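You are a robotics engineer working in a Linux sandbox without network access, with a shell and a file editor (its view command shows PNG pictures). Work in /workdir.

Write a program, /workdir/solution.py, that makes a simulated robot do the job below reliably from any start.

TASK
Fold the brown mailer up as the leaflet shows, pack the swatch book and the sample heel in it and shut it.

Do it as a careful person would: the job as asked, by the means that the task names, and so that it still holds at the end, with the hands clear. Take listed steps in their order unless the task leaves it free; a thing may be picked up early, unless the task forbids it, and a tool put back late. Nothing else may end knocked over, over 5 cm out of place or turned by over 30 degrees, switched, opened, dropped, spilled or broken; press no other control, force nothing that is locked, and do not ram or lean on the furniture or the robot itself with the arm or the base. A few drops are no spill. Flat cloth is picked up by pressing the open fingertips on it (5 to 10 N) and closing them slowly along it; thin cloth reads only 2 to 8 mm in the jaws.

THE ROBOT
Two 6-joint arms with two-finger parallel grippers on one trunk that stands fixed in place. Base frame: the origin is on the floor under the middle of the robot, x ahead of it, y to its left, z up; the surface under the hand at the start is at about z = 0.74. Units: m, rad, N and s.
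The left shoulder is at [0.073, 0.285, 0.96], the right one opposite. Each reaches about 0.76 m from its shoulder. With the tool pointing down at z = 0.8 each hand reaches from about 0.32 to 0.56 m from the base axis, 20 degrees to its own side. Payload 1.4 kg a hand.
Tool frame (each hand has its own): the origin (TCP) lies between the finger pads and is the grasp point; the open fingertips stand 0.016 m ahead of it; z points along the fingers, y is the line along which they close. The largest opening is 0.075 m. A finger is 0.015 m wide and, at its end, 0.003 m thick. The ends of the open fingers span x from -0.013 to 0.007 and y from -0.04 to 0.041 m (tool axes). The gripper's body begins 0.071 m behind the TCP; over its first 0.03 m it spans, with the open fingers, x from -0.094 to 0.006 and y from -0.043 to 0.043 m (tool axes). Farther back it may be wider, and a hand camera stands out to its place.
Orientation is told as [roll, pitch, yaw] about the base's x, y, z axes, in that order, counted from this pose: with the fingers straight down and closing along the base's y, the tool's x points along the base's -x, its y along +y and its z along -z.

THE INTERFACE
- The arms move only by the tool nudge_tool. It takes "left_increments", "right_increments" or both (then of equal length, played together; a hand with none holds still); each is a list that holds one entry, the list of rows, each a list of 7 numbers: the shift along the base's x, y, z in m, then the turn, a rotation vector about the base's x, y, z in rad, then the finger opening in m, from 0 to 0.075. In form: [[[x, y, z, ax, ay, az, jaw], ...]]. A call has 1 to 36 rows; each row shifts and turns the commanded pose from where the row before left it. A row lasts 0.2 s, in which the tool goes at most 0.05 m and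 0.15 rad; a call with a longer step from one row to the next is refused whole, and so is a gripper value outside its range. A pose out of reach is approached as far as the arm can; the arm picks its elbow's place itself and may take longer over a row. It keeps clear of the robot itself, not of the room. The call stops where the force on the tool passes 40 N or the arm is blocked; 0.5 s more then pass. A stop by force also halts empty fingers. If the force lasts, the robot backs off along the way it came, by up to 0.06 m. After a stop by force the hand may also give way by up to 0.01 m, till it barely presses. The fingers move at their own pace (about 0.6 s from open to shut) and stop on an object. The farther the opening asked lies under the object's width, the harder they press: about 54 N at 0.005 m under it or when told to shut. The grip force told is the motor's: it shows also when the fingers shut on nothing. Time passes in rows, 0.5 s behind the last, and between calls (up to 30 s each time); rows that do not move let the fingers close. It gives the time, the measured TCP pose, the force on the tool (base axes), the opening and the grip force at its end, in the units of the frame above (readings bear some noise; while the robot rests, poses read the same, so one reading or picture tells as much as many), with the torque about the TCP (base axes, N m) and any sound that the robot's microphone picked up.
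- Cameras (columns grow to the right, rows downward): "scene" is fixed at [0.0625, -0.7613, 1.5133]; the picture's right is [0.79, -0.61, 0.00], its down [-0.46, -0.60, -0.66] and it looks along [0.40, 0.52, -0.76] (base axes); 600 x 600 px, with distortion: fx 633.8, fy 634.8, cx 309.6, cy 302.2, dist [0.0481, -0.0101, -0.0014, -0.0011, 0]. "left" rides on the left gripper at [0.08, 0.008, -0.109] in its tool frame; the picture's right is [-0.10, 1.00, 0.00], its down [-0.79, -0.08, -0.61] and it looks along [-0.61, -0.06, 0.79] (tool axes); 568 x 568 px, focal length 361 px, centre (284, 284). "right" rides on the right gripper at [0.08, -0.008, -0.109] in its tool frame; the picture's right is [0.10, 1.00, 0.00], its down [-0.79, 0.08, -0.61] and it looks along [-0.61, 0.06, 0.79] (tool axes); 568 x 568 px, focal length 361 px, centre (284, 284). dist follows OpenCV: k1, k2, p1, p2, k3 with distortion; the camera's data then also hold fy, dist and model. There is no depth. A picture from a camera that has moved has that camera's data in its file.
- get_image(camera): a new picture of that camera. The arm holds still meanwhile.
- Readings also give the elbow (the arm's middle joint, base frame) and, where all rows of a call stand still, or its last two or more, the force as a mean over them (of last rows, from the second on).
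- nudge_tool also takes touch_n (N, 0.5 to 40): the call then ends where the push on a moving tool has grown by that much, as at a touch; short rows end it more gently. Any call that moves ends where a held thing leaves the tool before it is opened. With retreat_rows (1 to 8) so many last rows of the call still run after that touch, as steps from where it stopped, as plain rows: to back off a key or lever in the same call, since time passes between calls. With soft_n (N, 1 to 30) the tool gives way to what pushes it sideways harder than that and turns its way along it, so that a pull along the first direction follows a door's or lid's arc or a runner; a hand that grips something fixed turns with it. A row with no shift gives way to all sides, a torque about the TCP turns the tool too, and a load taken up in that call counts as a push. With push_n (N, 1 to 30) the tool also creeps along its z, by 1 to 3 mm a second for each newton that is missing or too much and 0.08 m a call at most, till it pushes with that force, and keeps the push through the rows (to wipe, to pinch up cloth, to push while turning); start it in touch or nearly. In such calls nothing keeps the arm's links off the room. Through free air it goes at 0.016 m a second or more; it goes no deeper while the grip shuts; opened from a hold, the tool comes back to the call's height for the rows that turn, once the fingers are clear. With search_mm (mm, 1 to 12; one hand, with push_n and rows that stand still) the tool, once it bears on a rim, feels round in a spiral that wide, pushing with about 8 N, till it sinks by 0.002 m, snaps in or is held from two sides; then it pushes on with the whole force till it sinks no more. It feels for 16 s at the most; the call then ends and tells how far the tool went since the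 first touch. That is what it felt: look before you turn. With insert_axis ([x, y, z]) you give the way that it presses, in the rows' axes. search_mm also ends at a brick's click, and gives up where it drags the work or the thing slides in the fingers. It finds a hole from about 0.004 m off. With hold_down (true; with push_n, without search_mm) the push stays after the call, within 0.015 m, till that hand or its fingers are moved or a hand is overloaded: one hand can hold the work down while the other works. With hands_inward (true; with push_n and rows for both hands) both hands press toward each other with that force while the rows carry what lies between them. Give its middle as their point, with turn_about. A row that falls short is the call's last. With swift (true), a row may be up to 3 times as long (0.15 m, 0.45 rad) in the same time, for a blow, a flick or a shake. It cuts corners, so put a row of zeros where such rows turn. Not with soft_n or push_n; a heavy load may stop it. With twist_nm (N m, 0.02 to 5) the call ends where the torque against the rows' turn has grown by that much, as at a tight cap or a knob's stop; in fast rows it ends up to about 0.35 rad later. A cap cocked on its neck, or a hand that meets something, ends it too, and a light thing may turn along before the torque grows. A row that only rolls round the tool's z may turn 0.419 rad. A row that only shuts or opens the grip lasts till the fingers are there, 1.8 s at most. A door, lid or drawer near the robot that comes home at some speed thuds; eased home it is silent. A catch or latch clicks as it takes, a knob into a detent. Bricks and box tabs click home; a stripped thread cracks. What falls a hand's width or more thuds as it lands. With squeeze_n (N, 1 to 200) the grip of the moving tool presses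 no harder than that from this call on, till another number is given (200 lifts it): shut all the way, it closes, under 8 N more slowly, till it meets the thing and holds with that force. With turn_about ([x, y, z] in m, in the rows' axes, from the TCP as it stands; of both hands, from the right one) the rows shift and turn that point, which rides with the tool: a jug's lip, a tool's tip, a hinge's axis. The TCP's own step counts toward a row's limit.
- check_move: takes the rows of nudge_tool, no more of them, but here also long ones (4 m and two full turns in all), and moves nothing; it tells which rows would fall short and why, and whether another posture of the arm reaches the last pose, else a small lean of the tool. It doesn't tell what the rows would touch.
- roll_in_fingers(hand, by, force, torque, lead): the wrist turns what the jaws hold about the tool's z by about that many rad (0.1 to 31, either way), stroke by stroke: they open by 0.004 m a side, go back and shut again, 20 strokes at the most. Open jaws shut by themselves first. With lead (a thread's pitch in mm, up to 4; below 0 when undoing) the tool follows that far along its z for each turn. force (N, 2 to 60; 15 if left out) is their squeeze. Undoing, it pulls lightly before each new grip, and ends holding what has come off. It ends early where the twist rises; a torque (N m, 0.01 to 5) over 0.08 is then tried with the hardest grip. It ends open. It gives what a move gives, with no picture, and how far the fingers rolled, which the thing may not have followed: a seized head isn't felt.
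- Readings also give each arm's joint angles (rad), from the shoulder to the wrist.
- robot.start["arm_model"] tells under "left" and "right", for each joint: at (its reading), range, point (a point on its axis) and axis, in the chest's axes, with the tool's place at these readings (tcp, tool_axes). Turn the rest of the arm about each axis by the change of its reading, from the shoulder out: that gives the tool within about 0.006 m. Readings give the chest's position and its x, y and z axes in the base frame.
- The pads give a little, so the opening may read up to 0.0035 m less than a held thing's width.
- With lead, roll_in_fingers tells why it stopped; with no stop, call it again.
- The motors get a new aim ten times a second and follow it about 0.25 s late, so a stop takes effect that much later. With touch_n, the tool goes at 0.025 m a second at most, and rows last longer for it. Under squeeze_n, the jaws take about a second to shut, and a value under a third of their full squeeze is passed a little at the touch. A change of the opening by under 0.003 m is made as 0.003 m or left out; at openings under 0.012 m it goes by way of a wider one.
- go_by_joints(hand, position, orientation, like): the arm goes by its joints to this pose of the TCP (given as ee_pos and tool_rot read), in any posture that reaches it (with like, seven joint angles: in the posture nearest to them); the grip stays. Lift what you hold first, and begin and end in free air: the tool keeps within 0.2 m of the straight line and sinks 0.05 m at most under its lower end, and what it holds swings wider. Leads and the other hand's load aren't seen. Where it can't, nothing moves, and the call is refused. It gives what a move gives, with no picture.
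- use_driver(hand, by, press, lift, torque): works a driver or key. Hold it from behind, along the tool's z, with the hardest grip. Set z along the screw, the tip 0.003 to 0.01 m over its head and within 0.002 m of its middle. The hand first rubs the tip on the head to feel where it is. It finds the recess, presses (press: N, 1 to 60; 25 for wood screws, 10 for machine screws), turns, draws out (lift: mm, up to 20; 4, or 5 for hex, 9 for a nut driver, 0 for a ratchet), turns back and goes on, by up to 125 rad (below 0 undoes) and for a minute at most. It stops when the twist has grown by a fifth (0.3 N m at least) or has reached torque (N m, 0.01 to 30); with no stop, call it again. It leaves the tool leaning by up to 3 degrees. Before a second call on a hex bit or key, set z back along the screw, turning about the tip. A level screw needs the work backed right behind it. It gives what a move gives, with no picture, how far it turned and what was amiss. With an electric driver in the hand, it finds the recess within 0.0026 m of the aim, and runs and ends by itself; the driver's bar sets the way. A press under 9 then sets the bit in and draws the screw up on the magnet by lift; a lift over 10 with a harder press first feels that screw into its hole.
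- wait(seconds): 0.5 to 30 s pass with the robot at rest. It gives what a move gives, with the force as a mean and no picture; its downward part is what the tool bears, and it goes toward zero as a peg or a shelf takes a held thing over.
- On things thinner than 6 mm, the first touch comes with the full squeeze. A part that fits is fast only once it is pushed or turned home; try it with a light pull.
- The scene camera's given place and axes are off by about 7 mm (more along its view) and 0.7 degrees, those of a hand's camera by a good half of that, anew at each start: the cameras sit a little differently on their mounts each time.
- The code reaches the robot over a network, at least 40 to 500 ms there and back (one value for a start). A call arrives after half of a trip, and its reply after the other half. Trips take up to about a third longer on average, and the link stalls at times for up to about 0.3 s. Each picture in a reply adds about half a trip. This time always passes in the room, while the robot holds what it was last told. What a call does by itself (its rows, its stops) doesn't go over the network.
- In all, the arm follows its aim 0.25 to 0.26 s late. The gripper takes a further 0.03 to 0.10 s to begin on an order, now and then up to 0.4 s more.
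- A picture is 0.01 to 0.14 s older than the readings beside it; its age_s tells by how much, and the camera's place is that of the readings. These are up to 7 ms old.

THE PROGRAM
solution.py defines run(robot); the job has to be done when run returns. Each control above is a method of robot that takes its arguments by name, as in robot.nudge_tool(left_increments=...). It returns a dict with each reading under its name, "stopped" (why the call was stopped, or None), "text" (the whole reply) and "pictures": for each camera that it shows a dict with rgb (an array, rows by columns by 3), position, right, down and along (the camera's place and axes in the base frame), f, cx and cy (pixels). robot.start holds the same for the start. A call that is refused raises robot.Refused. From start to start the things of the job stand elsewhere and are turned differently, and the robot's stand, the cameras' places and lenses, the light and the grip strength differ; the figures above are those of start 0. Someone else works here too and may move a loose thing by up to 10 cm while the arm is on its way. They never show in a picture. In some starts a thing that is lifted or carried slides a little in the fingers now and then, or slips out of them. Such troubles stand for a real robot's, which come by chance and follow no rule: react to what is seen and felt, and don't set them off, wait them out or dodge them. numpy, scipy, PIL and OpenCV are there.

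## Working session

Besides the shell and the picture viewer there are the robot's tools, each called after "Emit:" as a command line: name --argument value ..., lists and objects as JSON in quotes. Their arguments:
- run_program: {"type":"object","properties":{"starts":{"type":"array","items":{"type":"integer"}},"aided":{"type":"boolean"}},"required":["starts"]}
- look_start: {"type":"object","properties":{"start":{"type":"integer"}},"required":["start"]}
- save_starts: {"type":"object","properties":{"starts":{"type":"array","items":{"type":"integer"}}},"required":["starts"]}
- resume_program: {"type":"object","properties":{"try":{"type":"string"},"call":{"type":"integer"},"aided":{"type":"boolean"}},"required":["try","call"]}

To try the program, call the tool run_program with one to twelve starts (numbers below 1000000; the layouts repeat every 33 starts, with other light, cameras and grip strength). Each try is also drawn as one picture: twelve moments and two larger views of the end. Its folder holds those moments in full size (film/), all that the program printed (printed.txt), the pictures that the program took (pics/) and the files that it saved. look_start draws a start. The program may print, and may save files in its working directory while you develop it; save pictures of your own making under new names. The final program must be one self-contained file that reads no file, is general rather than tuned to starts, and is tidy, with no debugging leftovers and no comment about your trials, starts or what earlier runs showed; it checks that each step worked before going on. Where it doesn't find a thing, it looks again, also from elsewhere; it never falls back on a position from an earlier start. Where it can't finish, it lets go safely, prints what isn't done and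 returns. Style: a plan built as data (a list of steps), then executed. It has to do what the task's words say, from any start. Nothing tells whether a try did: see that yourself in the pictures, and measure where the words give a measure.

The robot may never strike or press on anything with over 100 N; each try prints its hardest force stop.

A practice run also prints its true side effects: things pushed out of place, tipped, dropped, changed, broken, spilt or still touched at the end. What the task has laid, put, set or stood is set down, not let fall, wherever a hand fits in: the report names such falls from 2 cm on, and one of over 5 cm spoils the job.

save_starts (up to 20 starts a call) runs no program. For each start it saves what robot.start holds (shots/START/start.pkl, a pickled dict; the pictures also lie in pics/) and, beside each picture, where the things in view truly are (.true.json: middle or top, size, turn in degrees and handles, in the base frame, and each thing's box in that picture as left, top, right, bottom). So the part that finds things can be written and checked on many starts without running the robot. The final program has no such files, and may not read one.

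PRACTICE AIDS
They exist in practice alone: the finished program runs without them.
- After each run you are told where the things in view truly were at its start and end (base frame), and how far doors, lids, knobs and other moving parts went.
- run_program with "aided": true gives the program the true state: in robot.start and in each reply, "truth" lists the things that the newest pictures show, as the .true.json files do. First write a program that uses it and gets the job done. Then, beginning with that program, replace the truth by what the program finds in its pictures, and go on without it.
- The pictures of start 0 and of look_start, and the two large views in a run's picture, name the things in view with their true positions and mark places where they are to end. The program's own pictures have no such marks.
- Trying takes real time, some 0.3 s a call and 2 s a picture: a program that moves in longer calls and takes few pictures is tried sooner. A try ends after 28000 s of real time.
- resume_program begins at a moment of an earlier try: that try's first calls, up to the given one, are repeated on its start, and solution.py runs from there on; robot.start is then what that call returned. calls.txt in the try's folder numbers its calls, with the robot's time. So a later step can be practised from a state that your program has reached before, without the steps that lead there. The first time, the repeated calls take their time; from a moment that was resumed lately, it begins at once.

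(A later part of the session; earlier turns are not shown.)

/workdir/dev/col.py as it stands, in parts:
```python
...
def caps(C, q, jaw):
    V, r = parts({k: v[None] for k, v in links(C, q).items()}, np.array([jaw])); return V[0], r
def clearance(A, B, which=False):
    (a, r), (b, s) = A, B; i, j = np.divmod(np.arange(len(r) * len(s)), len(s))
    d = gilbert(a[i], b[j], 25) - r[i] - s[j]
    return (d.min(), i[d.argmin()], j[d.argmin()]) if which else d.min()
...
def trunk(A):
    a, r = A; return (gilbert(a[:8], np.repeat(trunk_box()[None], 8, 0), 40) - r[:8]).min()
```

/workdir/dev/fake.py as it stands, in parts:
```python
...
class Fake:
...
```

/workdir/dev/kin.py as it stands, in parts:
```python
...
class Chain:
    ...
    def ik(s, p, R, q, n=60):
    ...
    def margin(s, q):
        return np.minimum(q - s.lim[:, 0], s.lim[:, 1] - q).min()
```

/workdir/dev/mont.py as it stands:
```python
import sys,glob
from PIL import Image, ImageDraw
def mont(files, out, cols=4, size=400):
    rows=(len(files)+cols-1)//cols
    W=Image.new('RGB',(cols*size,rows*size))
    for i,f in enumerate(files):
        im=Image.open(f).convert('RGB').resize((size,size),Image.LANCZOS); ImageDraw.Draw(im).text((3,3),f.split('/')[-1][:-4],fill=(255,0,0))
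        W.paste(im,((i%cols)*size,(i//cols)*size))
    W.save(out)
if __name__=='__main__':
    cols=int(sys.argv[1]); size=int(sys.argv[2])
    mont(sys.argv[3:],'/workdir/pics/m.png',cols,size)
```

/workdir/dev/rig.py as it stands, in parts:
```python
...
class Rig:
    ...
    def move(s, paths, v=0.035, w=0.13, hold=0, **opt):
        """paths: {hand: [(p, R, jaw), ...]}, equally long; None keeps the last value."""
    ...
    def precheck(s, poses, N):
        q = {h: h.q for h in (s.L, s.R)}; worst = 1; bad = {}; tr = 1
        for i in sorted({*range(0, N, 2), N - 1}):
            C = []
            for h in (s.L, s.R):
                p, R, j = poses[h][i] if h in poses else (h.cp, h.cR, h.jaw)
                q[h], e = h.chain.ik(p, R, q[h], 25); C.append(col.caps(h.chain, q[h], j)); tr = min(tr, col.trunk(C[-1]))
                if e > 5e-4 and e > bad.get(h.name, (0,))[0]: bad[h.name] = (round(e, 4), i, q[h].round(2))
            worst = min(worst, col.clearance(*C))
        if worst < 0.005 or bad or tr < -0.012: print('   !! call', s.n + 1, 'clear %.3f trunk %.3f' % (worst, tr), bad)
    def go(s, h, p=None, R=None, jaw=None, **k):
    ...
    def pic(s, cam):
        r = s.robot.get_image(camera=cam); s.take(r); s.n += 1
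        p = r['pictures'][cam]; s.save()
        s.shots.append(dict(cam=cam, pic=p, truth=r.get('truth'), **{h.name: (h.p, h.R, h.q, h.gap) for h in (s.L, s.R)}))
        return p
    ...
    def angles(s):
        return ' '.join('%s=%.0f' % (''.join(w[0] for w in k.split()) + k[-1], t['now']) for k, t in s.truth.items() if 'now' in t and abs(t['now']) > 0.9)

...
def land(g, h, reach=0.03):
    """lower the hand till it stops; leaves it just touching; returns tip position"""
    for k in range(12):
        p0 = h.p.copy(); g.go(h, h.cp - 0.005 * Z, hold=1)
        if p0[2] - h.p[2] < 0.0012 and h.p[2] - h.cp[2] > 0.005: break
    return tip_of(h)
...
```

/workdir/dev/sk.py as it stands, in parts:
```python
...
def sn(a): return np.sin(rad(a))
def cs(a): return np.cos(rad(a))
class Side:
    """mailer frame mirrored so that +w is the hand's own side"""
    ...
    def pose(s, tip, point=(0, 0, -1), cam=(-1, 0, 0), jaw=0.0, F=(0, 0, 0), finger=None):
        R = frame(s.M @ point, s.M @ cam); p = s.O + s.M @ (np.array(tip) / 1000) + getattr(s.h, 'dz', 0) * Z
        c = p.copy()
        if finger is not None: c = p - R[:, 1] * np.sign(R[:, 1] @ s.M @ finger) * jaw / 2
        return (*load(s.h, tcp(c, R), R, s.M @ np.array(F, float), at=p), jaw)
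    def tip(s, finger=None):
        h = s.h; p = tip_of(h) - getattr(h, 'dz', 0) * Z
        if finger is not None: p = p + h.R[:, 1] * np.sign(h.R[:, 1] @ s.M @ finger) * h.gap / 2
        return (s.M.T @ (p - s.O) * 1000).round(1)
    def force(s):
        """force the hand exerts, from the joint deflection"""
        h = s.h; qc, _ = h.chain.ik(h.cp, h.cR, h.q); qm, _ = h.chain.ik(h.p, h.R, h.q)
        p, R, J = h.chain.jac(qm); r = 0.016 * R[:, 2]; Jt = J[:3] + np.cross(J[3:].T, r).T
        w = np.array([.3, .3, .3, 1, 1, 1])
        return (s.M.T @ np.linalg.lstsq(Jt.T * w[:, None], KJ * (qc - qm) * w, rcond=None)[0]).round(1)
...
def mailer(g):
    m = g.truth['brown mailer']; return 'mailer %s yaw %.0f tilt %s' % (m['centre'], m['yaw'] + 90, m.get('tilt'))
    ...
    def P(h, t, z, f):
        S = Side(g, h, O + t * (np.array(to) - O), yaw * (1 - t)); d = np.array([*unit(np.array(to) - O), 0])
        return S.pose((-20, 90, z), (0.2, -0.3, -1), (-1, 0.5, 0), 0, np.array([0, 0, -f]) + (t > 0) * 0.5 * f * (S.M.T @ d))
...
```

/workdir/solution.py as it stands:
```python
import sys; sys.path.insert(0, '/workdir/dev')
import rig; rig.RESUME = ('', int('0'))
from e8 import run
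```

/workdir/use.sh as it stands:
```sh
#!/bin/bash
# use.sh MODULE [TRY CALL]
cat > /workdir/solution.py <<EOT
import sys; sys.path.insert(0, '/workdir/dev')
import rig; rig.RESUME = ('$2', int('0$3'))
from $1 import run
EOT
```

```bash
cd /workdir && cat dev/kin.py dev/sk.py dev/col.py dev/e7.py dev/e8.py dev/fake.py
```

```text
import numpy as np
from scipy.spatial.transform import Rotation as Rot

R_DOWN = np.diag([-1.0, 1.0, -1.0])
def rot(v):
    return Rot.from_rotvec(np.asarray(v, float)).as_matrix()
def rotvec(R):
    return Rot.from_matrix(R).as_rotvec()
def from_rpy(rpy):
    return Rot.from_euler('xyz', rpy).as_matrix() @ R_DOWN
def to_rpy(R):
    return Rot.from_matrix(R @ R_DOWN).as_euler('xyz')
def unit(v):
    v = np.asarray(v, float); return v / np.linalg.norm(v)
def frame(z, x):
    """tool axes with z along the fingers and x (camera side) as near as possible to the given one"""
    z = unit(z); x = unit(np.asarray(x, float) - z * np.dot(x, z))
    return np.stack([x, np.cross(z, x), z], 1)
def axis_rot(a, t):
    K = np.array([[0, -a[2], a[1]], [a[2], 0, -a[0]], [-a[1], a[0], 0]])
    return np.eye(3) + np.sin(t) * K + (1 - np.cos(t)) * (K @ K)

class Chain:
    USED = [0, 1, 3, 4, 5, 6]
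    def __init__(s, m, chest=(0, 0, 0.96)):
        u = s.USED
        s.q0 = np.array(m['at'])[u]; s.lim = np.array(m['range'])[u]
        s.pt = np.array(m['point'])[u] + chest
        s.ax = np.array([unit(m['axis'][i]) for i in u])
        s.p0 = np.array(m['tcp']) + chest
        U, _, V = np.linalg.svd(np.array(m['tool_axes']).T); s.R0 = U @ V
    def fk(s, q, full=False):
        R = np.eye(3); t = np.zeros(3); P = []; A = []
        for i in range(6):
            P.append(R @ s.pt[i] + t); A.append(R @ s.ax[i])
            Ri = axis_rot(s.ax[i], q[i] - s.q0[i])
            t = t + R @ (s.pt[i] - Ri @ s.pt[i]); R = R @ Ri
        p = R @ s.p0 + t; Rt = R @ s.R0
        return (p, Rt, np.array(P), np.array(A)) if full else (p, Rt)
    def jac(s, q):
        p, R, P, A = s.fk(q, True)
        return p, R, np.vstack([np.cross(A, p - P).T, A.T])
    def ik(s, p, R, q, n=60):
        q = np.array(q, float)
        for _ in range(n):
            pc, Rc, J = s.jac(q)
            e = np.r_[p - pc, rotvec(R @ Rc.T)]
            W = np.array([1, 1, 1, .2, .2, .2]); e = e * W; J = J * W[:, None]
            err = np.linalg.norm(e)
            if err < 1e-5: break
            dq = np.linalg.solve(J.T @ J + 1e-5 * np.eye(6), J.T @ e)
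            dq *= min(1, 0.4 / np.abs(dq).max())
            q = np.clip(q + dq, s.lim[:, 0], s.lim[:, 1])
        return q, err
    def margin(s, q):
        return np.minimum(q - s.lim[:, 0], s.lim[:, 1] - q).min()
from rig import *
rad = np.radians
def sn(a): return np.sin(rad(a))
def cs(a): return np.cos(rad(a))
class Side:
    """mailer frame mirrored so that +w is the hand's own side"""
    def __init__(s, g, h, O=None, yaw=None):
        if O is None:
            m = g.truth['brown mailer']; O = m['centre'][:2]; yaw = rad(m['yaw'] + 90)
        s.g, s.h = g, h; s.O = np.array([*O, 0.74]); s.dz = getattr(h, 'dz', 0)
        s.M = np.array([[np.cos(yaw), -np.sin(yaw) * h.side, 0], [np.sin(yaw), np.cos(yaw) * h.side, 0], [0, 0, 1]])
    def pose(s, tip, point=(0, 0, -1), cam=(-1, 0, 0), jaw=0.0, F=(0, 0, 0), finger=None):
        R = frame(s.M @ point, s.M @ cam); p = s.O + s.M @ (np.array(tip) / 1000) + getattr(s.h, 'dz', 0) * Z
        c = p.copy()
        if finger is not None: c = p - R[:, 1] * np.sign(R[:, 1] @ s.M @ finger) * jaw / 2
        return (*load(s.h, tcp(c, R), R, s.M @ np.array(F, float), at=p), jaw)
    def tip(s, finger=None):
        h = s.h; p = tip_of(h) - getattr(h, 'dz', 0) * Z
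        if finger is not None: p = p + h.R[:, 1] * np.sign(h.R[:, 1] @ s.M @ finger) * h.gap / 2
        return (s.M.T @ (p - s.O) * 1000).round(1)
    def force(s):
        """force the hand exerts, from the joint deflection"""
        h = s.h; qc, _ = h.chain.ik(h.cp, h.cR, h.q); qm, _ = h.chain.ik(h.p, h.R, h.q)
        p, R, J = h.chain.jac(qm); r = 0.016 * R[:, 2]; Jt = J[:3] + np.cross(J[3:].T, r).T
        w = np.array([.3, .3, .3, 1, 1, 1])
        return (s.M.T @ np.linalg.lstsq(Jt.T * w[:, None], KJ * (qc - qm) * w, rcond=None)[0]).round(1)
def park(g, *hands):
    g.move({h: [([h.cp[0], h.cp[1], max(h.cp[2], 0.87)],), ([0.30, 0.27 * h.side, 0.95], R_DOWN)] for h in hands})
def mailer(g):
    m = g.truth['brown mailer']; return 'mailer %s yaw %.0f tilt %s' % (m['centre'], m['yaw'] + 90, m.get('tilt'))
def shift_book(g, to):
    L = g.L
    for k in range(2):
        b = g.truth['swatch book']; a = rad((b['yaw'] - 90) % 180 + 90); c = np.array(b['centre'])
        R = frame(-Z, [np.cos(a), np.sin(a), 0]); R2 = frame(-Z, [-1, 0, 0]); T = np.array([*to, c[2]])
        g.go(L, c + 0.06 * Z, R, 0.075, hold=1); g.pic('left')
        if np.linalg.norm(g.truth['swatch book']['centre'] - c) < 0.003: break
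        print('book moved', c, g.truth['swatch book']['centre'])
    g.go(L, c + 0.011 * Z, hold=1)
    g.go(L, jaw=0.0, hold=3, squeeze_n=20); print('book gap', L.gap)
    g.move({L: [(c + 0.07 * Z,), (T + 0.07 * Z, R2), (T + 0.012 * Z,)]}, hold=2)
    g.go(L, jaw=0.075, hold=3); g.go(L, T + 0.12 * Z)
def drag(g, to):
    m = g.truth['brown mailer']; O = np.array(m['centre'][:2]); yaw = rad(m['yaw'] + 90)
    def P(h, t, z, f):
        S = Side(g, h, O + t * (np.array(to) - O), yaw * (1 - t)); d = np.array([*unit(np.array(to) - O), 0])
        return S.pose((-20, 90, z), (0.2, -0.3, -1), (-1, 0.5, 0), 0, np.array([0, 0, -f]) + (t > 0) * 0.5 * f * (S.M.T @ d))
    H = (g.L, g.R)
    g.move({h: [P(h, 0, 100, 0), P(h, 0, 15, 0)] for h in H})
    g.move({h: [P(h, 0, 3, 0), P(h, 0, 3, 12)] for h in H}, v=0.015, hold=1)
    g.move({h: [P(h, t, 3, 12) for t in np.linspace(0.01, 1.12, 5)] for h in H}, v=0.012, hold=1)
    g.move({h: [P(h, 1.12, 3, 0), P(h, 1.12, 60, 0)] for h in H}, v=0.02)
"""convex-part model of the arms, for planning only"""
from kin import *
import os, json, itertools
X0 = dict(tipx=-.01, tipy=.003, bx=-.085, by=.03, bz=-.052, cx=.007, fz=-.071, fr=.004,
          ox0=-.094, ox1=.006, oy=.043, oz0=-.071, oz1=-.101, orad=.004,
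          mr=.03, mz=-.15, camx=.095, camz=-.12, camr=.022, sr=.01,
          j5a=.06, j5b=-.06, j5r=.03, j5z=-.17, wy=.03, wr=.035, eo=.07, fo=0., far=.04, lr=.03, uar=.04,
          tx=.12, tz=.93, tz0=.8)
X = json.load(open('/workdir/dev/col.json')) if os.path.exists('/workdir/dev/col.json') else dict(X0)
def links(C, q):
    p, R, P, A = C.fk(q, True); n = A[1]; pl = lambda Y: Y - n * ((Y - P[0]) @ n)
    return dict(p=p, R=R, S=pl(P[1]), E=pl(P[2]), W=pl(P[3]), n=n, a5=A[4])
def parts(K, jaw, x=None):
    """K: dict of arrays with a leading sample axis -> vertices (n, parts, 12, 3), radii"""
    x = x or X; j = np.asarray(jaw) / 2; o = 0 * j
    def T(pts): return K['p'][:, None] + np.einsum('nij,nkj->nki', K['R'], np.stack([np.stack([a + o, b + o, c + o], -1) for a, b, c in pts], 1))
    L = []
    for g in (1, -1):
        L.append((T([(a, g * (j + b), z) for z, xa, yb in ((.016, x['tipx'], x['tipy']), (x['bz'], x['bx'], x['by']), (x['fz'], x['bx'], x['by'])) for a in (xa, x['cx']) for b in (0, yb)]), x['fr']))
    L.append((T(list(itertools.product((x['ox0'], x['ox1']), (x['oy'], -x['oy']), (x['oz0'], x['oz1'])))), x['orad']))
    L.append((T([(-.044, 0, -.11), (-.044, 0, x['mz'])]), x['mr']))
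    L.append((T([(x['camx'], 0, x['camz'])]), x['camr'])); L.append((T([(x['camx'], 0, x['camz']), (-.044, 0, -.13)]), x['sr']))
    c5 = T([(-.044, 0, x['j5z'])])[:, 0]; W, E, n = K['W'], K['E'], K['n']; f = (W - E) / np.linalg.norm(W - E, axis=1)[:, None]; up = np.cross(f, n)
    S = lambda *a: np.stack(a, 1)
    L += [(S(c5 - K['a5'] * x['j5a'], c5 - K['a5'] * x['j5b']), x['j5r']), (S(W + n * x['wy'], W - n * x['wy']), x['wr']), (S(E + up * x['eo'], W + up * x['fo']), x['far']),
          (S(W, c5 - K['a5'] * x['j5a']), x['lr']), (S(K['S'], E), x['uar'])]
    return np.stack([v[:, np.arange(12) % v.shape[1]] for v, r in L], 1), np.array([r for v, r in L])
def gilbert(A, B, it=40):
    """distance between the hulls of A and B, (m, k, 3) each"""
    i = np.arange(len(A)); v = A.mean(1) - B.mean(1); best = np.zeros(len(A))
    for _ in range(it):
        w = A[i, np.einsum('mkj,mj->mk', A, v).argmin(1)] - B[i, np.einsum('mkj,mj->mk', B, v).argmax(1)]
        best = np.maximum(best, (w * v).sum(1) / (np.linalg.norm(v, axis=1) + 1e-12))
        d = w - v; v = v + d * np.clip(-(v * d).sum(1) / ((d * d).sum(1) + 1e-15), 0, 1)[:, None]
    return (np.linalg.norm(v, axis=1) + best) / 2
def caps(C, q, jaw):
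    V, r = parts({k: v[None] for k, v in links(C, q).items()}, np.array([jaw])); return V[0], r
def clearance(A, B, which=False):
    (a, r), (b, s) = A, B; i, j = np.divmod(np.arange(len(r) * len(s)), len(s))
    d = gilbert(a[i], b[j], 25) - r[i] - s[j]
    return (d.min(), i[d.argmin()], j[d.argmin()]) if which else d.min()
def trunk_box(x=None):
    x = x or X; return np.array(list(itertools.product((-.1, x['tx']), (-.45, .45), (x['tz0'], x['tz']))))
def trunk(A):
    a, r = A; return (gilbert(a[:8], np.repeat(trunk_box()[None], 8, 0), 40) - r[:8]).min()
from sk import *
def setup(g):
    L, R = g.L, g.R
    park(g, L, R); g.pic('scene')
    shift_book(g, (0.33, 0.35)); drag(g, (0.37, 0)); park(g, L, R); g.pic('scene'); print(mailer(g), g.n)
def run(robot):
    g = Rig(robot); L, R = g.L, g.R
    setup(g); print('setup', g.n)
    l, r = Side(g, L), Side(g, R)
    hold = lambda u, v, z, f: l.pose((u, v, z), (-0.35, -0.6, -1), (-1, 0.7, 0), 0, (-0.1 * f, 0, -f))
    def rep(tag):
        g.pic('right'); t = r.tip(); f = r.force(); print(tag, t, f, 'M %.2f' % ((f[0] * t[2] - (f[2] - 1) * (t[0] + 64)) / 1000), g.angles(), mailer(g)[7:], g.n)
    def pad(th, h=0, up=0, rr=63, over=0, t=-0.08, lat=0):
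        return r.pose((-64 - rr * cs(th) - 3, 35, rr * sn(th) - over), (t, lat, -1), (0, 1, 0), 0.0, (h, -0.1 * h, up))
    g.move({L: [hold(18, -10, 40, 0)], R: [pad(0, rr=83, over=-50)]}, hold=1)
    g.move({L: [hold(18, -10, 3, 0), hold(18, -10, 3, 18)], R: [pad(0, rr=83, over=-10)]}, v=0.01, hold=2)
    land(g, R); R.dz = r.tip()[2] / 1000
    g.move({R: [pad(0, 0, -2, 83), pad(0, 0, -2, 38)]}, v=0.004, hold=1); print('slid', R.dz, r.tip(), r.force())
    g.move({R: [pad(0, 9, -3)]}, v=0.004, hold=1)
    g.move({R: [pad(5, 9, 1), pad(12, 9, 2), pad(22, 9, 2)]}, v=0.002, hold=1); rep(22)
    g.move({R: [pad(32, 8, 1.5)]}, v=0.002, hold=1); rep(32)
    g.move({R: [pad(25, 3, -1), pad(10, 0, 0, 75, 8)]}, v=0.006, hold=2); rep('rel')
    g.move({R: [pad(10, 1, 0, 63, 8, 0.1, -0.2), pad(10, 7, 0, 63, 8, 0.1, -0.2), pad(30, 7, 1.5, 63, 8, 0.1, -0.2), pad(45, 5, 1.5, 63, 8, 0.1, -0.2)]}, v=0.004, hold=1); rep(45)
    g.move({R: [pad(60, 4, 1.5, 63, 8, 0.1, -0.3)]}, v=0.004, hold=1); rep(60)
    g.move({R: [pad(45, 0, 0, 63, 8, 0.1, -0.3), pad(25, 0, 0, 75, 20, 0.1, -0.3)]}, v=0.006, hold=2); rep('rel')
    g.move({L: [hold(18, -10, 3, 0), hold(18, -10, 20, 0), hold(55, 20, 20, 0), hold(55, 20, 3, 0), hold(55, 20, 3, 14)]}, v=0.015, hold=1)
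    for th, t in ((45, 0.1), (70, 0.1), (90, 0.1), (110, 0.1), (130, 0), (150, 0), (170, 0)):
        g.move({R: [pad(th, 2, 0, 63, 15, t, -0.3) if th < 80 else r.pose((-64 - 50 * cs(th) - 5 * sn(th), 45, 50 * sn(th) - 5 * cs(th)), (t, -0.3, -1), (0, 1, 0), 0, 3 * np.array([sn(th), 0, cs(th)]))]}, v=0.008, hold=2); rep(th)
    g.move({R: [r.pose((-40, 45, 70), (0, -0.3, -1), (0, 1, 0)), r.pose((-100, 45, 90), (0, -0.3, -1), (0, 1, 0))]}, v=0.01, hold=3); rep('rel')
from sk import *
import re
def run(robot):
    g = Rig(robot); L, R = g.L, g.R; rng = np.random.default_rng(2); out = []
    park(g, L, R); g.go(R, [0.3, -0.38, 1.0])
    def rand(h, p):
        for _ in range(200):
            s = h.side; z = np.array([rng.uniform(-0.5, 0.6), -s * rng.uniform(-0.1, 0.9), -1]); a = rng.uniform(rad(50), rad(250))
            Rr = frame(z, [np.cos(a), s * np.sin(a), 0]); ok = True; q = np.array([0.4, 0.5, 2, 0.5, 1.57, 0])
            for pp in p:
                q, e = h.chain.ik(pp, Rr, q); ok &= e < 1e-4 and h.chain.margin(q) > 0.03
            if ok: return Rr
    def sweep(s, e, Rr):
        jaw = float(rng.choice([0, 0, 0.075])); via = np.array([max(s[0], 0.32), -0.35, s[2]])
        rows = [[*(via - R.cp), *rotvec(Rr @ R.cR.T), jaw], [*(s - via), 0, 0, 0, jaw]] + [[*((e - s) / 30), 0, 0, 0, jaw]] * 30
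        try: t = robot.check_move(right_increments=[[[float(x) for x in w] for w in rows]])['text']
        except robot.Refused as x: t = 'refused ' + str(x)
        m = re.search(r'\(row (\d+): ([^;]*); short by ([\d.]+) m and ([\d.]+)', t)
        out.append(dict(pl=L.cp, Rl=L.cR, ql=L.q, jl=L.jaw, s=s, e=e, Rr=Rr, jr=jaw, m=m and m.groups(), t=t[:200]))
    g.go(L, [0.3, 0.38, 1.0])
    for k in range(110):
        s = np.array([0.36, rng.uniform(-0.3, 0.03), rng.uniform(0.72, 0.92)]); e = s - [0.26, 0, 0]; Rr = rand(R, [s, s - [0.14, 0, 0]])
        if Rr is not None: sweep(s, e, Rr)
    for i in range(36):
        pl = np.array([rng.uniform(0.33, 0.43), rng.uniform(-0.04, 0.1), 0.85]); Rl = rand(L, [pl])
        if Rl is None: continue
        r = g.move({L: [([0.33, 0.15, 0.9], R_DOWN), (pl, Rl, rng.choice([0, 0, 0.075]))]}, hold=3)
        if np.linalg.norm(L.p - L.cp) > 0.008 or any('reach' in k for k in r): L.sync(); continue
        for k in range(16):
            a = rng.uniform(rad(-175), rad(-60)); e = pl + rng.uniform(-0.03, 0.03, 3) + [0, 0, rng.uniform(-0.02, 0.1)]
            s = e + 0.22 * np.array([np.cos(a), np.sin(a), 0]); s[0] = np.clip(s[0], 0.25, 0.5); Rr = rand(R, [s, (s + e) / 2])
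            if Rr is not None: sweep(s, e, Rr)
    pickle.dump(out, open('/workdir/dev/coll_b.pkl', 'wb'))
    import collections; print(collections.Counter(o['m'][1] if o['m'] else o['t'][:40] for o in out))
"""dry run: python3 fake.py MODULE START [x y yawdeg]"""
from rig import *
import sys, importlib, os
class Fake:
    class Refused(Exception): pass
    def __init__(s, n, at=None):
        s.start = pickle.load(open(f'/workdir/shots/{n}/start.pkl', 'rb')); T = {}
        for c in ('scene', 'left', 'right'):
            for t in json.load(open(f'/workdir/shots/{n}/pics/000_{c}.true.json'))['things']: T[t['name']] = t
        if at: T['brown mailer'].update(centre=[at[0], at[1], 0.741], yaw=at[2] - 90)
        s.start['truth'] = list(T.values()); s.H = {n: Hand(n, s.start, s.start['arm_model'][n]) for n in ('left', 'right')}
    def reply(s):
        r = dict(s.start, stopped=None, text=''); r.pop('arm_model')
        for n, h in s.H.items():
            p = h.cp.copy(); low = min((p + h.cR @ [0, k * h.jaw / 2, 0.016])[2] for k in (1, -1)); p[2] += max(0, 0.74 - low)
            h.q, e = h.chain.ik(p, h.cR, h.q)
            r.update({n + '_ee_pos': p, n + '_tool_rot': to_rpy(h.cR), n + '_joint angles': np.insert(h.q, 2, 0), n + '_finger_gap': h.jaw})
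        return {k: v for k, v in r.items() if k in ('stopped', 'text', 'truth', 'pictures', 'clock') or k.startswith(('left_', 'right_'))}
    def nudge_tool(s, **k):
        for n, h in s.H.items():
            for w in k.get(n + '_increments', [[]])[0]:
                h.cp = h.cp + w[:3]; h.cR = rot(w[3:6]) @ h.cR; h.jaw = w[6]; h.q, e = h.chain.ik(h.cp, h.cR, h.q, 3)
        return s.reply()
    def get_image(s, camera): return s.reply()
    def wait(s, seconds): return s.reply()
if __name__ == '__main__':
    os.chdir('/tmp'); importlib.import_module(sys.argv[1]).run(Fake(int(sys.argv[2]), [float(x) for x in sys.argv[3:]]))
```

View /workdir/start0/pics/000_scene.png

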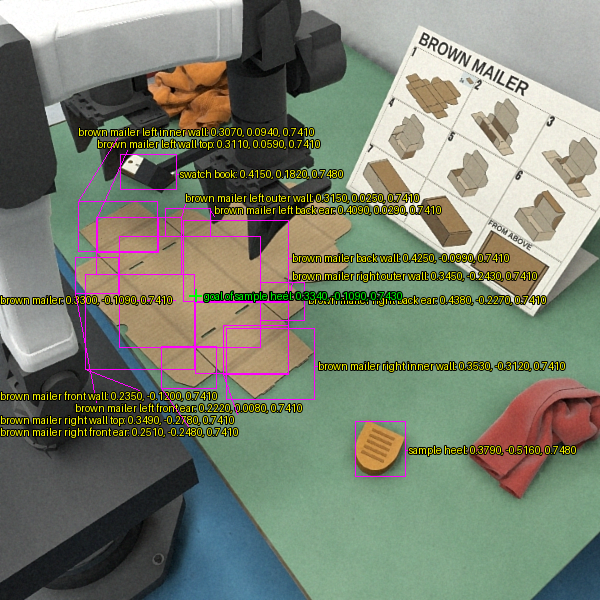

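```bash
cd /workdir && ls runs runs/026_start5 runs/026_start5/pics && cat runs/026_start5/printed.txt | tail -30 && cat shots/5/pics/000_scene.true.json | head -c 5000
```

```text
runs:
003_start0
004_start0
005_start0
006_start0
007_start0
008_start0
009_start5
010_start5
011_start5
012_start5
013_start5
014_start5
015_start5
016_start5
017_start5
018_start5
019_start5
020_start11
021_start5
022_start5
023_start5
024_start5
025_start5
026_start5
027_start5

runs/026_start5:
calls.txt
film
film.png
pics
printed.txt
solution.py
state.pkl

runs/026_start5/pics:
000_left.json
000_left.png
000_right.json
000_right.png
000_scene.json
000_scene.png
002_scene.json
002_scene.png
004_left.json
004_left.png
019_scene.json
019_scene.png
031_right.json
031_right.png
033_right.json
033_right.png
036_right.json
036_right.png
039_right.json
039_right.png
041_right.json
041_right.png
044_right.json
044_right.png
048_right.json
048_right.png
050_right.json
050_right.png
053_right.json
053_right.png
055_right.json
055_right.png
057_right.json
057_right.png
060_right.json
060_right.png
062_right.json
062_right.png
065_right.json
065_right.png
book gap 0.0436
mailer [0.376, -0.017, 0.742] yaw 0 tilt 0 15
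setup 15
slid 0.0013 [-135.9   37.3   -0.6] [ 5.2  1.2 -2.1]
22 [-131.3   37.3   15.1] [ 9.7 -0.9  7.1] M 0.56 fwl=13 [0.376, -0.017, 0.741] yaw 0 tilt 0 24
   !! call 25 clear 0.001 trunk 0.080 {}
32 [-131.3   37.3   15.1] [ 9.  -0.7 12.6] M 0.92 fwl=13 [0.376, -0.017, 0.741] yaw 0 tilt 0 26
   !! call 27 clear 0.004 trunk 0.029 {}
rel [-127.9   26.     2.7] [-2.7  0.7  2.7] M 0.10  [0.376, -0.017, 0.741] yaw 0 tilt 0 28
45 [-82.4  16.1  35.3] [-4.2  3.3 12.4] M 0.06  [0.376, -0.017, 0.741] yaw 0 tilt 0 30
60 [-72.4  17.9  45.2] [-4.6  4.3 13.2] M -0.11  [0.376, -0.017, 0.741] yaw 0 tilt 0 32
rel [-130.3   28.3    8.5] [-2.8  2.2  7. ] M 0.37  [0.376, -0.017, 0.741] yaw 0 tilt 0 34
45 [-101.5   23.6   21.6] [-3.6  4.4 13.6] M 0.39  [0.376, -0.017, 0.742] yaw 0 tilt 0 37
70 [-78.7  26.5  34.5] [-3.7  3.9 12.9] M 0.05  [0.376, -0.017, 0.742] yaw 0 tilt 0 39
90 [-53.8  35.1  42.9] [-3.5  3.6 11.6] M -0.26  [0.376, -0.017, 0.742] yaw 0 tilt 0 41
110 [-38.4  37.1  39.3] [-3.5  3.4 10.8] M -0.39  [0.376, -0.017, 0.741] yaw 0 tilt 0 43
130 [-25.8  39.7  29.3] [-2.2  2.8  8.8] M -0.36  [0.376, -0.017, 0.741] yaw 0 tilt 0 45
150 [-20.4  42.1  13.4] [-1.9  2.6  8.9] M -0.37  [0.376, -0.017, 0.741] yaw 0 tilt 0 47
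170 [-21.4  43.8   5.9] [-0.1  1.2  1.7] M -0.03  [0.376, -0.017, 0.741] yaw 0 tilt 0 49
rel [-102.9   41.3   75.5] [-1.7  3.3 11.6] M 0.28  [0.376, -0.017, 0.741] yaw 0 tilt 0 51
{"time_s": 0.0, "things": [{"name": "brown mailer", "centre": [0.395, -0.087, 0.741], "size": [0.206, 0.128, 0.003], "yaw": -88.0, "tilt": 0, "foot_top_z": [0.74, 0.743], "box": [283, 280, 379, 362]}, {"name": "swatch book", "centre": [0.324, 0.266, 0.748], "size": [0.1, 0.044, 0.017], "yaw": 124.0, "tilt": 0, "foot_top_z": [0.74, 0.757], "box": [296, 454, 352, 534]}, {"name": "brown mailer inside", "top": [0.399, -0.087, 0.743], "size": [0.162, 0.101], "yaw": -88.0}, {"name": "sample heel", "centre": [0.369, -0.461, 0.748], "size": [0.064, 0.056, 0.017], "yaw": 30.0, "tilt": 0, "foot_top_z": [0.74, 0.757], "box": [368, 194, 401, 215]}, {"name": "brown mailer left front ear", "centre": [0.297, 0.039, 0.741], "handles": [[0.3, 0.062, 0.741]], "moves": "turns", "axis": [1.0, 0.03, 0.0], "pivot": [0.296, 0.01, 0.741], "now": -0.0, "shut_open": [90.0, 0.0], "box": [355, 360, 396, 394]}, {"name": "brown mailer left wall top", "centre": [0.39, 0.083, 0.741], "moves": "turns", "axis": [1.0, 0.03, 0.0], "pivot": [0.39, 0.079, 0.741], "now": 0.0, "shut_open": [90.0, 0.0], "box": [274, 376, 350, 393]}, {"name": "brown mailer left outer wall", "centre": [0.391, 0.048, 0.741], "moves": "turns", "axis": [1.0, 0.03, 0.0], "pivot": [0.392, 0.016, 0.741], "now": 0.0, "shut_open": [90.0, 0.0], "box": [272, 348, 359, 391]}, {"name": "brown mailer left inner wall", "centre": [0.389, 0.117, 0.741], "handles": [[0.388, 0.14, 0.741]], "moves": "turns", "axis": [1.0, 0.03, 0.0], "pivot": [0.39, 0.086, 0.741], "now": 0.0, "shut_open": [90.0, 0.0], "box": [264, 379, 350, 425]}, {"name": "brown mailer right front ear",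 "centre": [0.305, -0.218, 0.741], "handles": [[0.31, -0.241, 0.741]], "moves": "turns", "axis": [-1.0, -0.03, 0.0], "pivot": [0.302, -0.19, 0.741], "now": -0.0, "shut_open": [90.0, 0.0], "box": [381, 266, 412, 289]}, {"name": "brown mailer left back ear", "centre": [0.485, 0.045, 0.741], "handles": [[0.481, 0.068, 0.741]], "moves": "turns", "axis": [1.0, 0.03, 0.0], "pivot": [0.488, 0.016, 0.741], "now": 0.0, "shut_open": [90.0, 0.0], "box": [244, 341, 282, 372]}, {"name": "brown mailer right outer wall", "centre": [0.4, -0.222, 0.741], "moves": "turns", "axis": [-1.0, -0.03, 0.0], "pivot": [0.399, -0.19, 0.741], "now": 0.0, "shut_open": [90.0, 0.0], "box": [357, 261, 385, 283]}, {"name": "brown mailer right wall top", "centre": [0.401, -0.257, 0.741], "moves": "turns", "axis": [-1.0, -0.03, 0.0], "pivot": [0.401, -0.253, 0.741], "now": 0.0, "shut_open": [90.0, 0.0], "box": [369, 260, 383, 263]}, {"name": "brown mailer right inner wall", "centre": [0.402, -0.291, 0.741], "handles": [[0.402, -0.314, 0.741]], "moves": "turns", "axis": [-1.0, -0.03, 0.0], "pivot": [0.401, -0.26, 0.741], "now": 0.0, "shut_open": [90.0, 0.0], "box": [370, 241, 385, 261]}, {"name": "brown mailer front wall", "centre": [0.3, -0.09, 0.741], "moves": "turns", "axis": [-0.03, 1.0, 0.0], "pivot": [0.331, -0.089, 0.741], "now": 0.0, "shut_open": [90.0, 0.0], "box": [359, 284, 412, 368]}, {"name": "brown mailer right back ear", "centre": [0.494, -0.212, 0.741], "handles": [[0.49, -0.236, 0.741]], "moves": "turns", "axis": [-1.0, -0.03, 0.0], "pivot": [0.495, -0.184, 0.741], "now": 0.0, "shut_open": [90.0, 0.0], "box": [293, 252, 317, 261]}, {"name": "brown mailer back wall", "centre": [0.491, -0.084, 0.741], "moves": "turns", "axis": [0.03, -1.0, 0.0], "pivot": [0.459, -0.085, 0.741], "now": -0.0, "shut_open":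 [90.0, 0.0], "box": [248, 270, 309, 347]}]}
```

```bash
cd /workdir && ls runs/004_start0/pics/*.png && python3 dev/mont.py 3 520 $(ls runs/004_start0/pics/*.png | tail -n +4 | head -9) && cat dev/rect.py
```

```text
runs/004_start0/pics/000_left.png
runs/004_start0/pics/000_right.png
runs/004_start0/pics/000_scene.png
runs/004_start0/pics/002_scene.png
runs/004_start0/pics/004_right.png
runs/004_start0/pics/007_right.png
runs/004_start0/pics/009_right.png
runs/004_start0/pics/014_left.png
runs/004_start0/pics/015_right.png
runs/004_start0/pics/018_left.png
runs/004_start0/pics/019_right.png
runs/004_start0/pics/021_left.png
runs/004_start0/pics/024_left.png
runs/004_start0/pics/026_left.png
runs/004_start0/pics/029_left.png
runs/004_start0/pics/031_left.png
runs/004_start0/pics/034_left.png
from rig import *
import cv2
def project(pic, P):
    d = np.asarray(P, float) - pic['position']
    x = d @ pic['right']; y = d @ pic['down']; z = d @ pic['along']
    x = x / z; y = y / z
    if 'dist' in pic:
        k1, k2, p1, p2, k3 = pic['dist']; r2 = x * x + y * y; k = 1 + r2 * (k1 + r2 * (k2 + r2 * k3))
        x, y = x * k + 2 * p1 * x * y + p2 * (r2 + 2 * x * x), y * k + p1 * (r2 + 2 * y * y) + 2 * p2 * x * y
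    return np.stack([pic['cx'] + pic['f'] * x, pic['cy'] + pic.get('fy', pic['f']) * y], -1)
def rectify(pic, o, a, b, ra, rb, res=0.0004, grid=0.01, gamma=1.0):
    A = np.arange(ra[0], ra[1], res); B = np.arange(rb[0], rb[1], res)
    P = o + A[None, :, None] * a + B[:, None, None] * b
    uv = project(pic, P).astype(np.float32) - 0.5
    im = cv2.remap(pic['rgb'], uv[..., 0], uv[..., 1], cv2.INTER_CUBIC)
    im = (255 * (im / 255.0) ** gamma).astype(np.uint8)
    if grid:
        ov = im.copy()
        for k in range(int(np.ceil(ra[0] / grid)), int(ra[1] / grid) + 1):
            x = int(round((k * grid - ra[0]) / res)); cv2.line(ov, (x, 0), (x, len(B)), (255, 0, 0) if k % 5 == 0 else (0, 0, 255), 1)
            if k % 2 == 0: cv2.putText(ov, str(round(k * grid * 1000)), (x + 1, 10), 0, 0.35, (0, 0, 0))
        for k in range(int(np.ceil(rb[0] / grid)), int(rb[1] / grid) + 1):
            y = int(round((k * grid - rb[0]) / res)); cv2.line(ov, (0, y), (len(A), y), (255, 0, 0) if k % 5 == 0 else (0, 0, 255), 1)
            if k % 2 == 0: cv2.putText(ov, str(round(k * grid * 1000)), (1, y - 1), 0, 0.35, (0, 0, 0))
        im = cv2.addWeighted(im, 0.55, ov, 0.45, 0)
    return im
def save(name, im): cv2.imwrite('/workdir/pics/' + name, im[..., ::-1])
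```

View /workdir/pics/m.png

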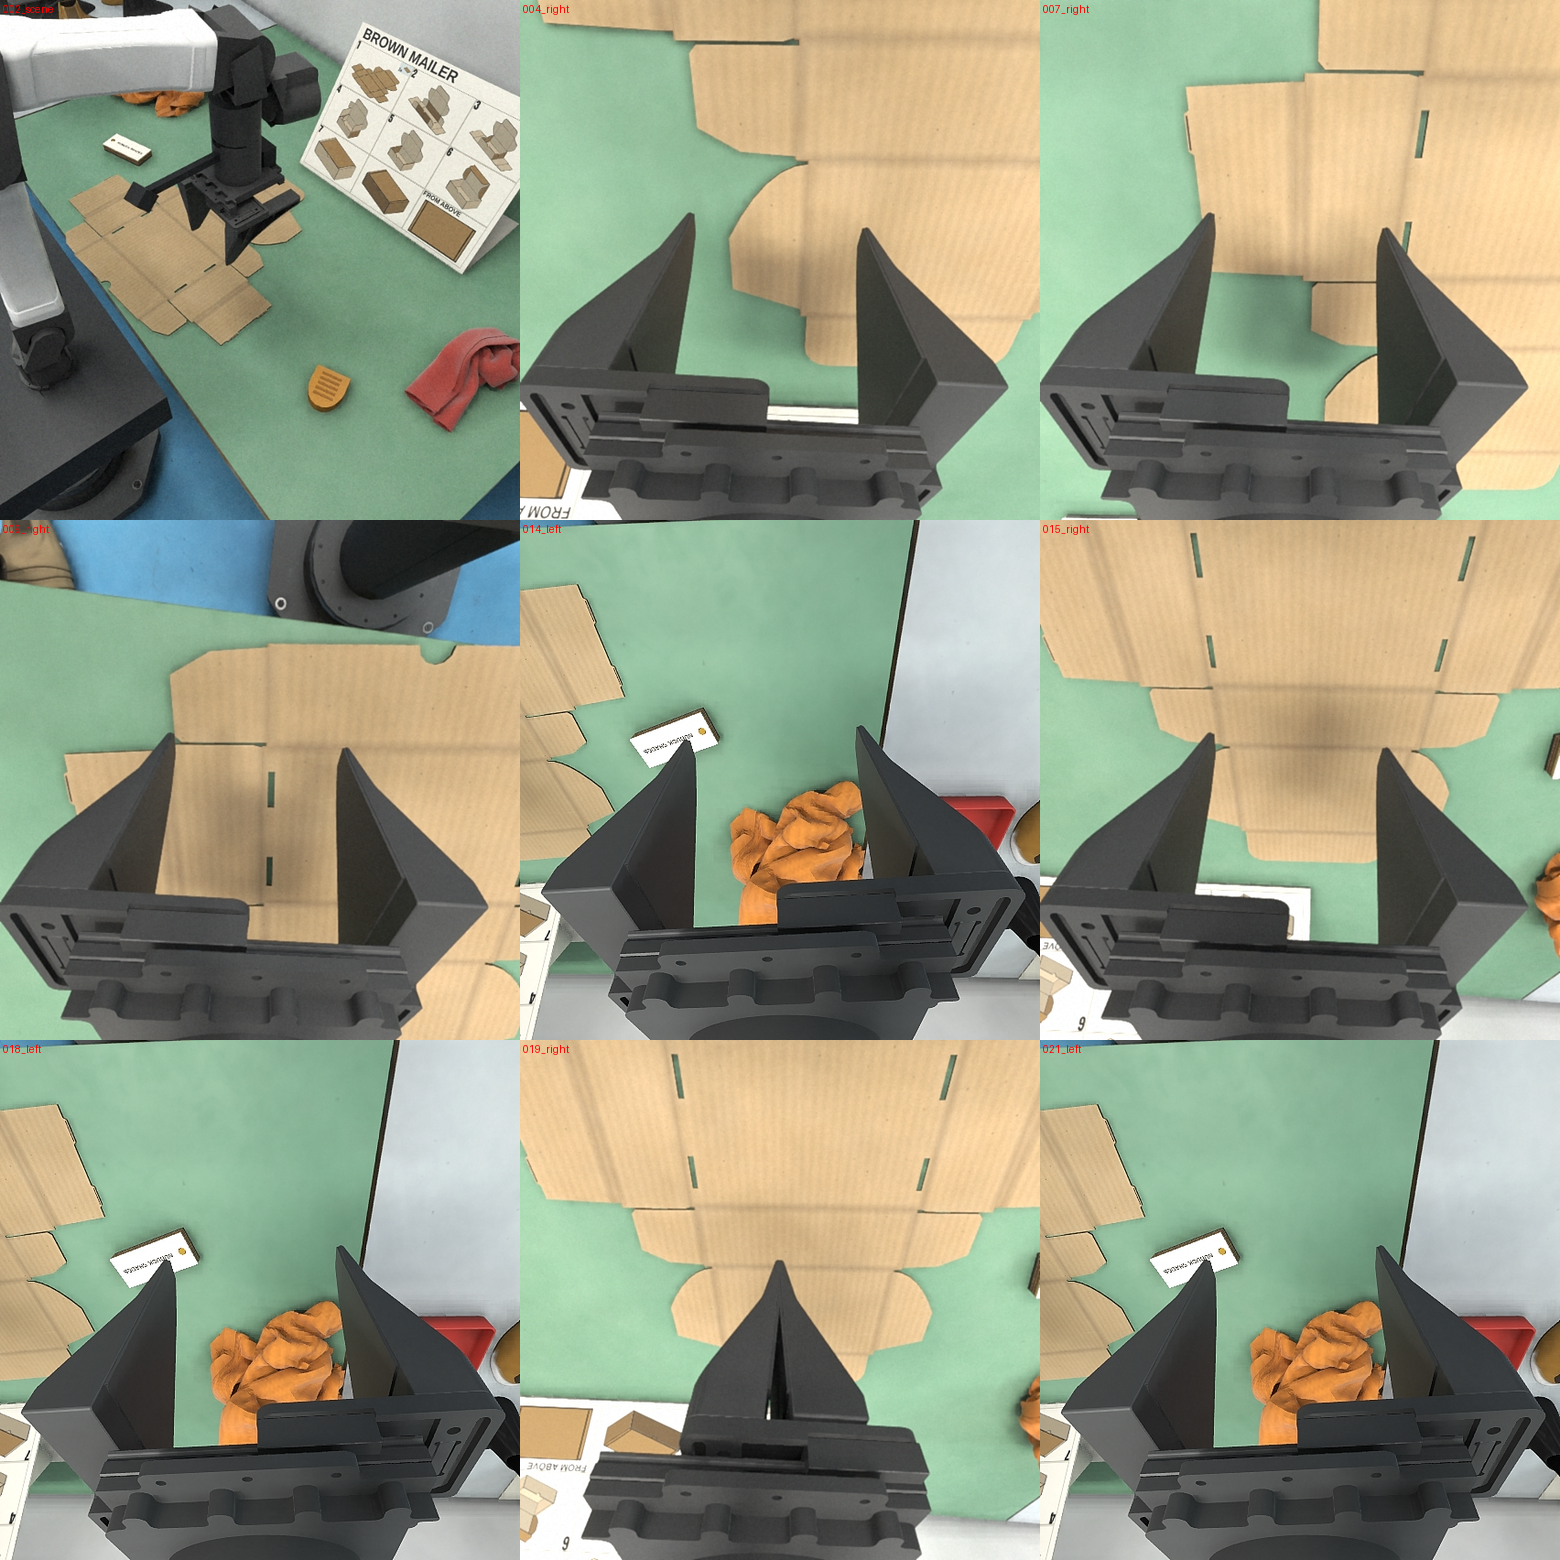

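```bash
cd /workdir && sed -i 's/if worst < 0.005 or bad or tr < -0.012/if worst < 0.010 or bad or tr < 0.006/' dev/rig.py && cat > dev/opt.py <<'EOF'
"""offline helpers: clearance of pose pairs"""
from sk import *
import fake
def rig0(n=5, at=(0.376, -0.017, 0)):
    import os; os.chdir('/tmp')
    return Rig(fake.Fake(n, list(at)))
Q0 = np.array([0.4, 0.5, 2, 0.5, 1.57, 0])
def C(h, P):
    q, e = h.chain.ik(P[0], P[1], Q0 * [-h.side, 1, 1, 1, 1, 1]); return col.caps(h.chain, q, P[2]), e, h.chain.margin(q)
def score(h1, P1, h2, P2):
    A = [C(h1, P) for P in P1]; B = [C(h2, P) for P in P2]
    return (min(col.clearance(a[0], b[0]) for a in A for b in B), min(col.trunk(a[0]) for a in A + B), max(a[1] for a in A + B), min(a[2] for a in A + B))
EOF
cat > dev/t9.py <<'EOF'
from opt import *
import itertools
g = rig0(); l, r = Side(g, g.L), Side(g, g.R)
def pad(th, h=0, up=0, rr=63, over=0, t=-0.08, lat=0, v=35):
    return r.pose((-64 - rr * cs(th) - 3, v, rr * sn(th) - over), (t, lat, -1), (0, 1, 0), 0.0, (h, -0.1 * h, up))
P2 = [pad(0, 9, -3), pad(25, 9, 2.5)]
out = []
for u, v, a, b, cam in itertools.product((20, 35), (-10, 20), (-0.6, -0.3, 0), (-0.3, -0.6, -1.0), (0, 40, 90, 130)):
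    P1 = [l.pose((u, v, 3), (a, b, -1), (-cs(cam), sn(cam), 0), 0, (-2, 0, -22))]
    s = score(g.L, P1, g.R, P2); out.append((u, v, a, b, cam, *np.round(s, 3)))
for u in (20, 35):
  for v in (-10, 20):
    for o in sorted([o for o in out if o[0] == u and o[1] == v and o[7] < 1e-3], key=lambda o: -o[5])[:5]: print(*o)
EOF
cd dev && time python3 t9.py 2>&1 | grep -v IK
```

```text
20 -10 -0.6 -1.0 40 0.009 0.019 0.0 0.616
20 -10 -0.6 -1.0 0 0.007 0.019 0.0 0.61
20 -10 -0.6 -1.0 90 0.001 0.019 0.0 0.662
20 -10 -0.3 -0.6 0 0.001 0.019 0.0 0.732
20 -10 -0.3 -1.0 0 0.001 0.019 0.0 0.862
20 20 -0.6 -1.0 0 0.021 0.019 0.0 0.627
20 20 -0.6 -0.6 40 0.018 0.019 0.0 0.285
20 20 -0.3 -1.0 0 0.015 0.019 0.0 0.896
20 20 -0.6 -0.6 0 0.01 0.019 0.0 0.3
20 20 -0.6 -1.0 40 0.008 0.019 0.0 0.625
35 -10 -0.6 -1.0 40 0.023 0.019 0.0 0.506
35 -10 -0.6 -1.0 0 0.014 0.019 0.0 0.505
35 -10 -0.6 -1.0 90 0.004 0.019 0.0 0.577
35 -10 -0.3 -1.0 0 0.004 0.019 0.0 0.809
35 -10 -0.3 -0.6 40 0.003 0.019 0.0 0.639
35 20 -0.6 -1.0 0 0.025 0.019 0.0 0.528
35 20 -0.6 -1.0 40 0.023 0.019 0.0 0.53
35 20 -0.3 -1.0 0 0.017 0.019 0.0 0.844
35 20 -0.6 -0.6 90 0.01 0.019 0.0 0.261
35 20 0 -1.0 0 0.008 0.011 0.0 0.965
real	0m3.224s
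user	0m2.875s
sys	0m0.140s
```

```bash
cd /workdir && cat > dev/e9.py <<'EOF'
from sk import *
def run(robot):
    g = Rig(robot); L, R = g.L, g.R
    l, r = Side(g, L), Side(g, R)
    hold = lambda u, v, z, f: l.pose((u, v, z), (-0.5, -0.9, -1), (-1, 0.1, 0), 0, (-0.1 * f, 0, -f))
    def rep(tag):
        g.pic('right'); t = r.tip(); f = r.force(); print(tag, t, f, 'M %.2f' % ((f[0] * t[2] - (f[2] - 1) * (t[0] + 64)) / 1000), g.angles(), mailer(g)[7:], g.n)
    def pad(th, h=0, up=0, rr=63, over=0, t=-0.08, lat=0):
        return r.pose((-64 - rr * cs(th) - 3, 28, rr * sn(th) - over), (t, lat, -1), (0, 1, 0), 0.0, (h, -0.1 * h, up))
    g.move({L: [hold(33, 10, 40, 0)], R: [pad(0, rr=83, over=-50)]}, hold=1)
    g.move({L: [hold(33, 10, 3, 0), hold(33, 10, 3, 22)], R: [pad(0, rr=83, over=-10)]}, v=0.01, hold=2)
    land(g, R); R.dz = r.tip()[2] / 1000
    g.move({R: [pad(0, 0, -2, 83), pad(0, 0, -2, 38)]}, v=0.004, hold=1); print('slid', R.dz, r.tip(), r.force())
    g.move({R: [pad(0, 9, -3)]}, v=0.004, hold=1)
    g.move({R: [pad(5, 9, 1), pad(12, 9, 2), pad(22, 9, 2)]}, v=0.002, hold=1); rep(22)
    g.move({R: [pad(30, 8, 1.5)]}, v=0.002, hold=1); rep(30)
    g.move({R: [pad(25, 3, -1), pad(10, 0, 0, 75, 8)]}, v=0.006, hold=2); rep('rel')
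    g.move({R: [pad(10, 1, 0, 63, 8, 0.0, -0.2), pad(10, 7, 0, 63, 8, 0.0, -0.2), pad(30, 7, 1.5, 63, 8, 0.1, -0.2), pad(42, 5, 1.5, 63, 8, 0.1, -0.2)]}, v=0.004, hold=1); rep(42)
    g.move({R: [pad(35, 0, 0, 63, 8, 0.1, -0.3), pad(20, 0, 0, 75, 15, 0.1, -0.3)]}, v=0.006, hold=2); rep('rel')
EOF
cd dev && python3 fake.py e9 5 0.376 -0.017 0 | grep -E '!!|IK'; cd .. && ./use.sh e9 026_start5 15
```

```text
   !! call 1 clear 0.000 trunk 0.005 {}
   !! call 2 clear 0.025 trunk 0.005 {}
   !! call 3 clear 0.049 trunk 0.005 {}
   !! call 4 clear 0.045 trunk 0.005 {}
   !! call 5 clear 0.041 trunk 0.005 {}
   !! call 6 clear 0.026 trunk 0.005 {}
   !! call 7 clear 0.008 trunk 0.016 {}
   !! call 8 clear 0.009 trunk 0.019 {}
   !! call 16 clear 0.064 trunk 0.004 {}
```

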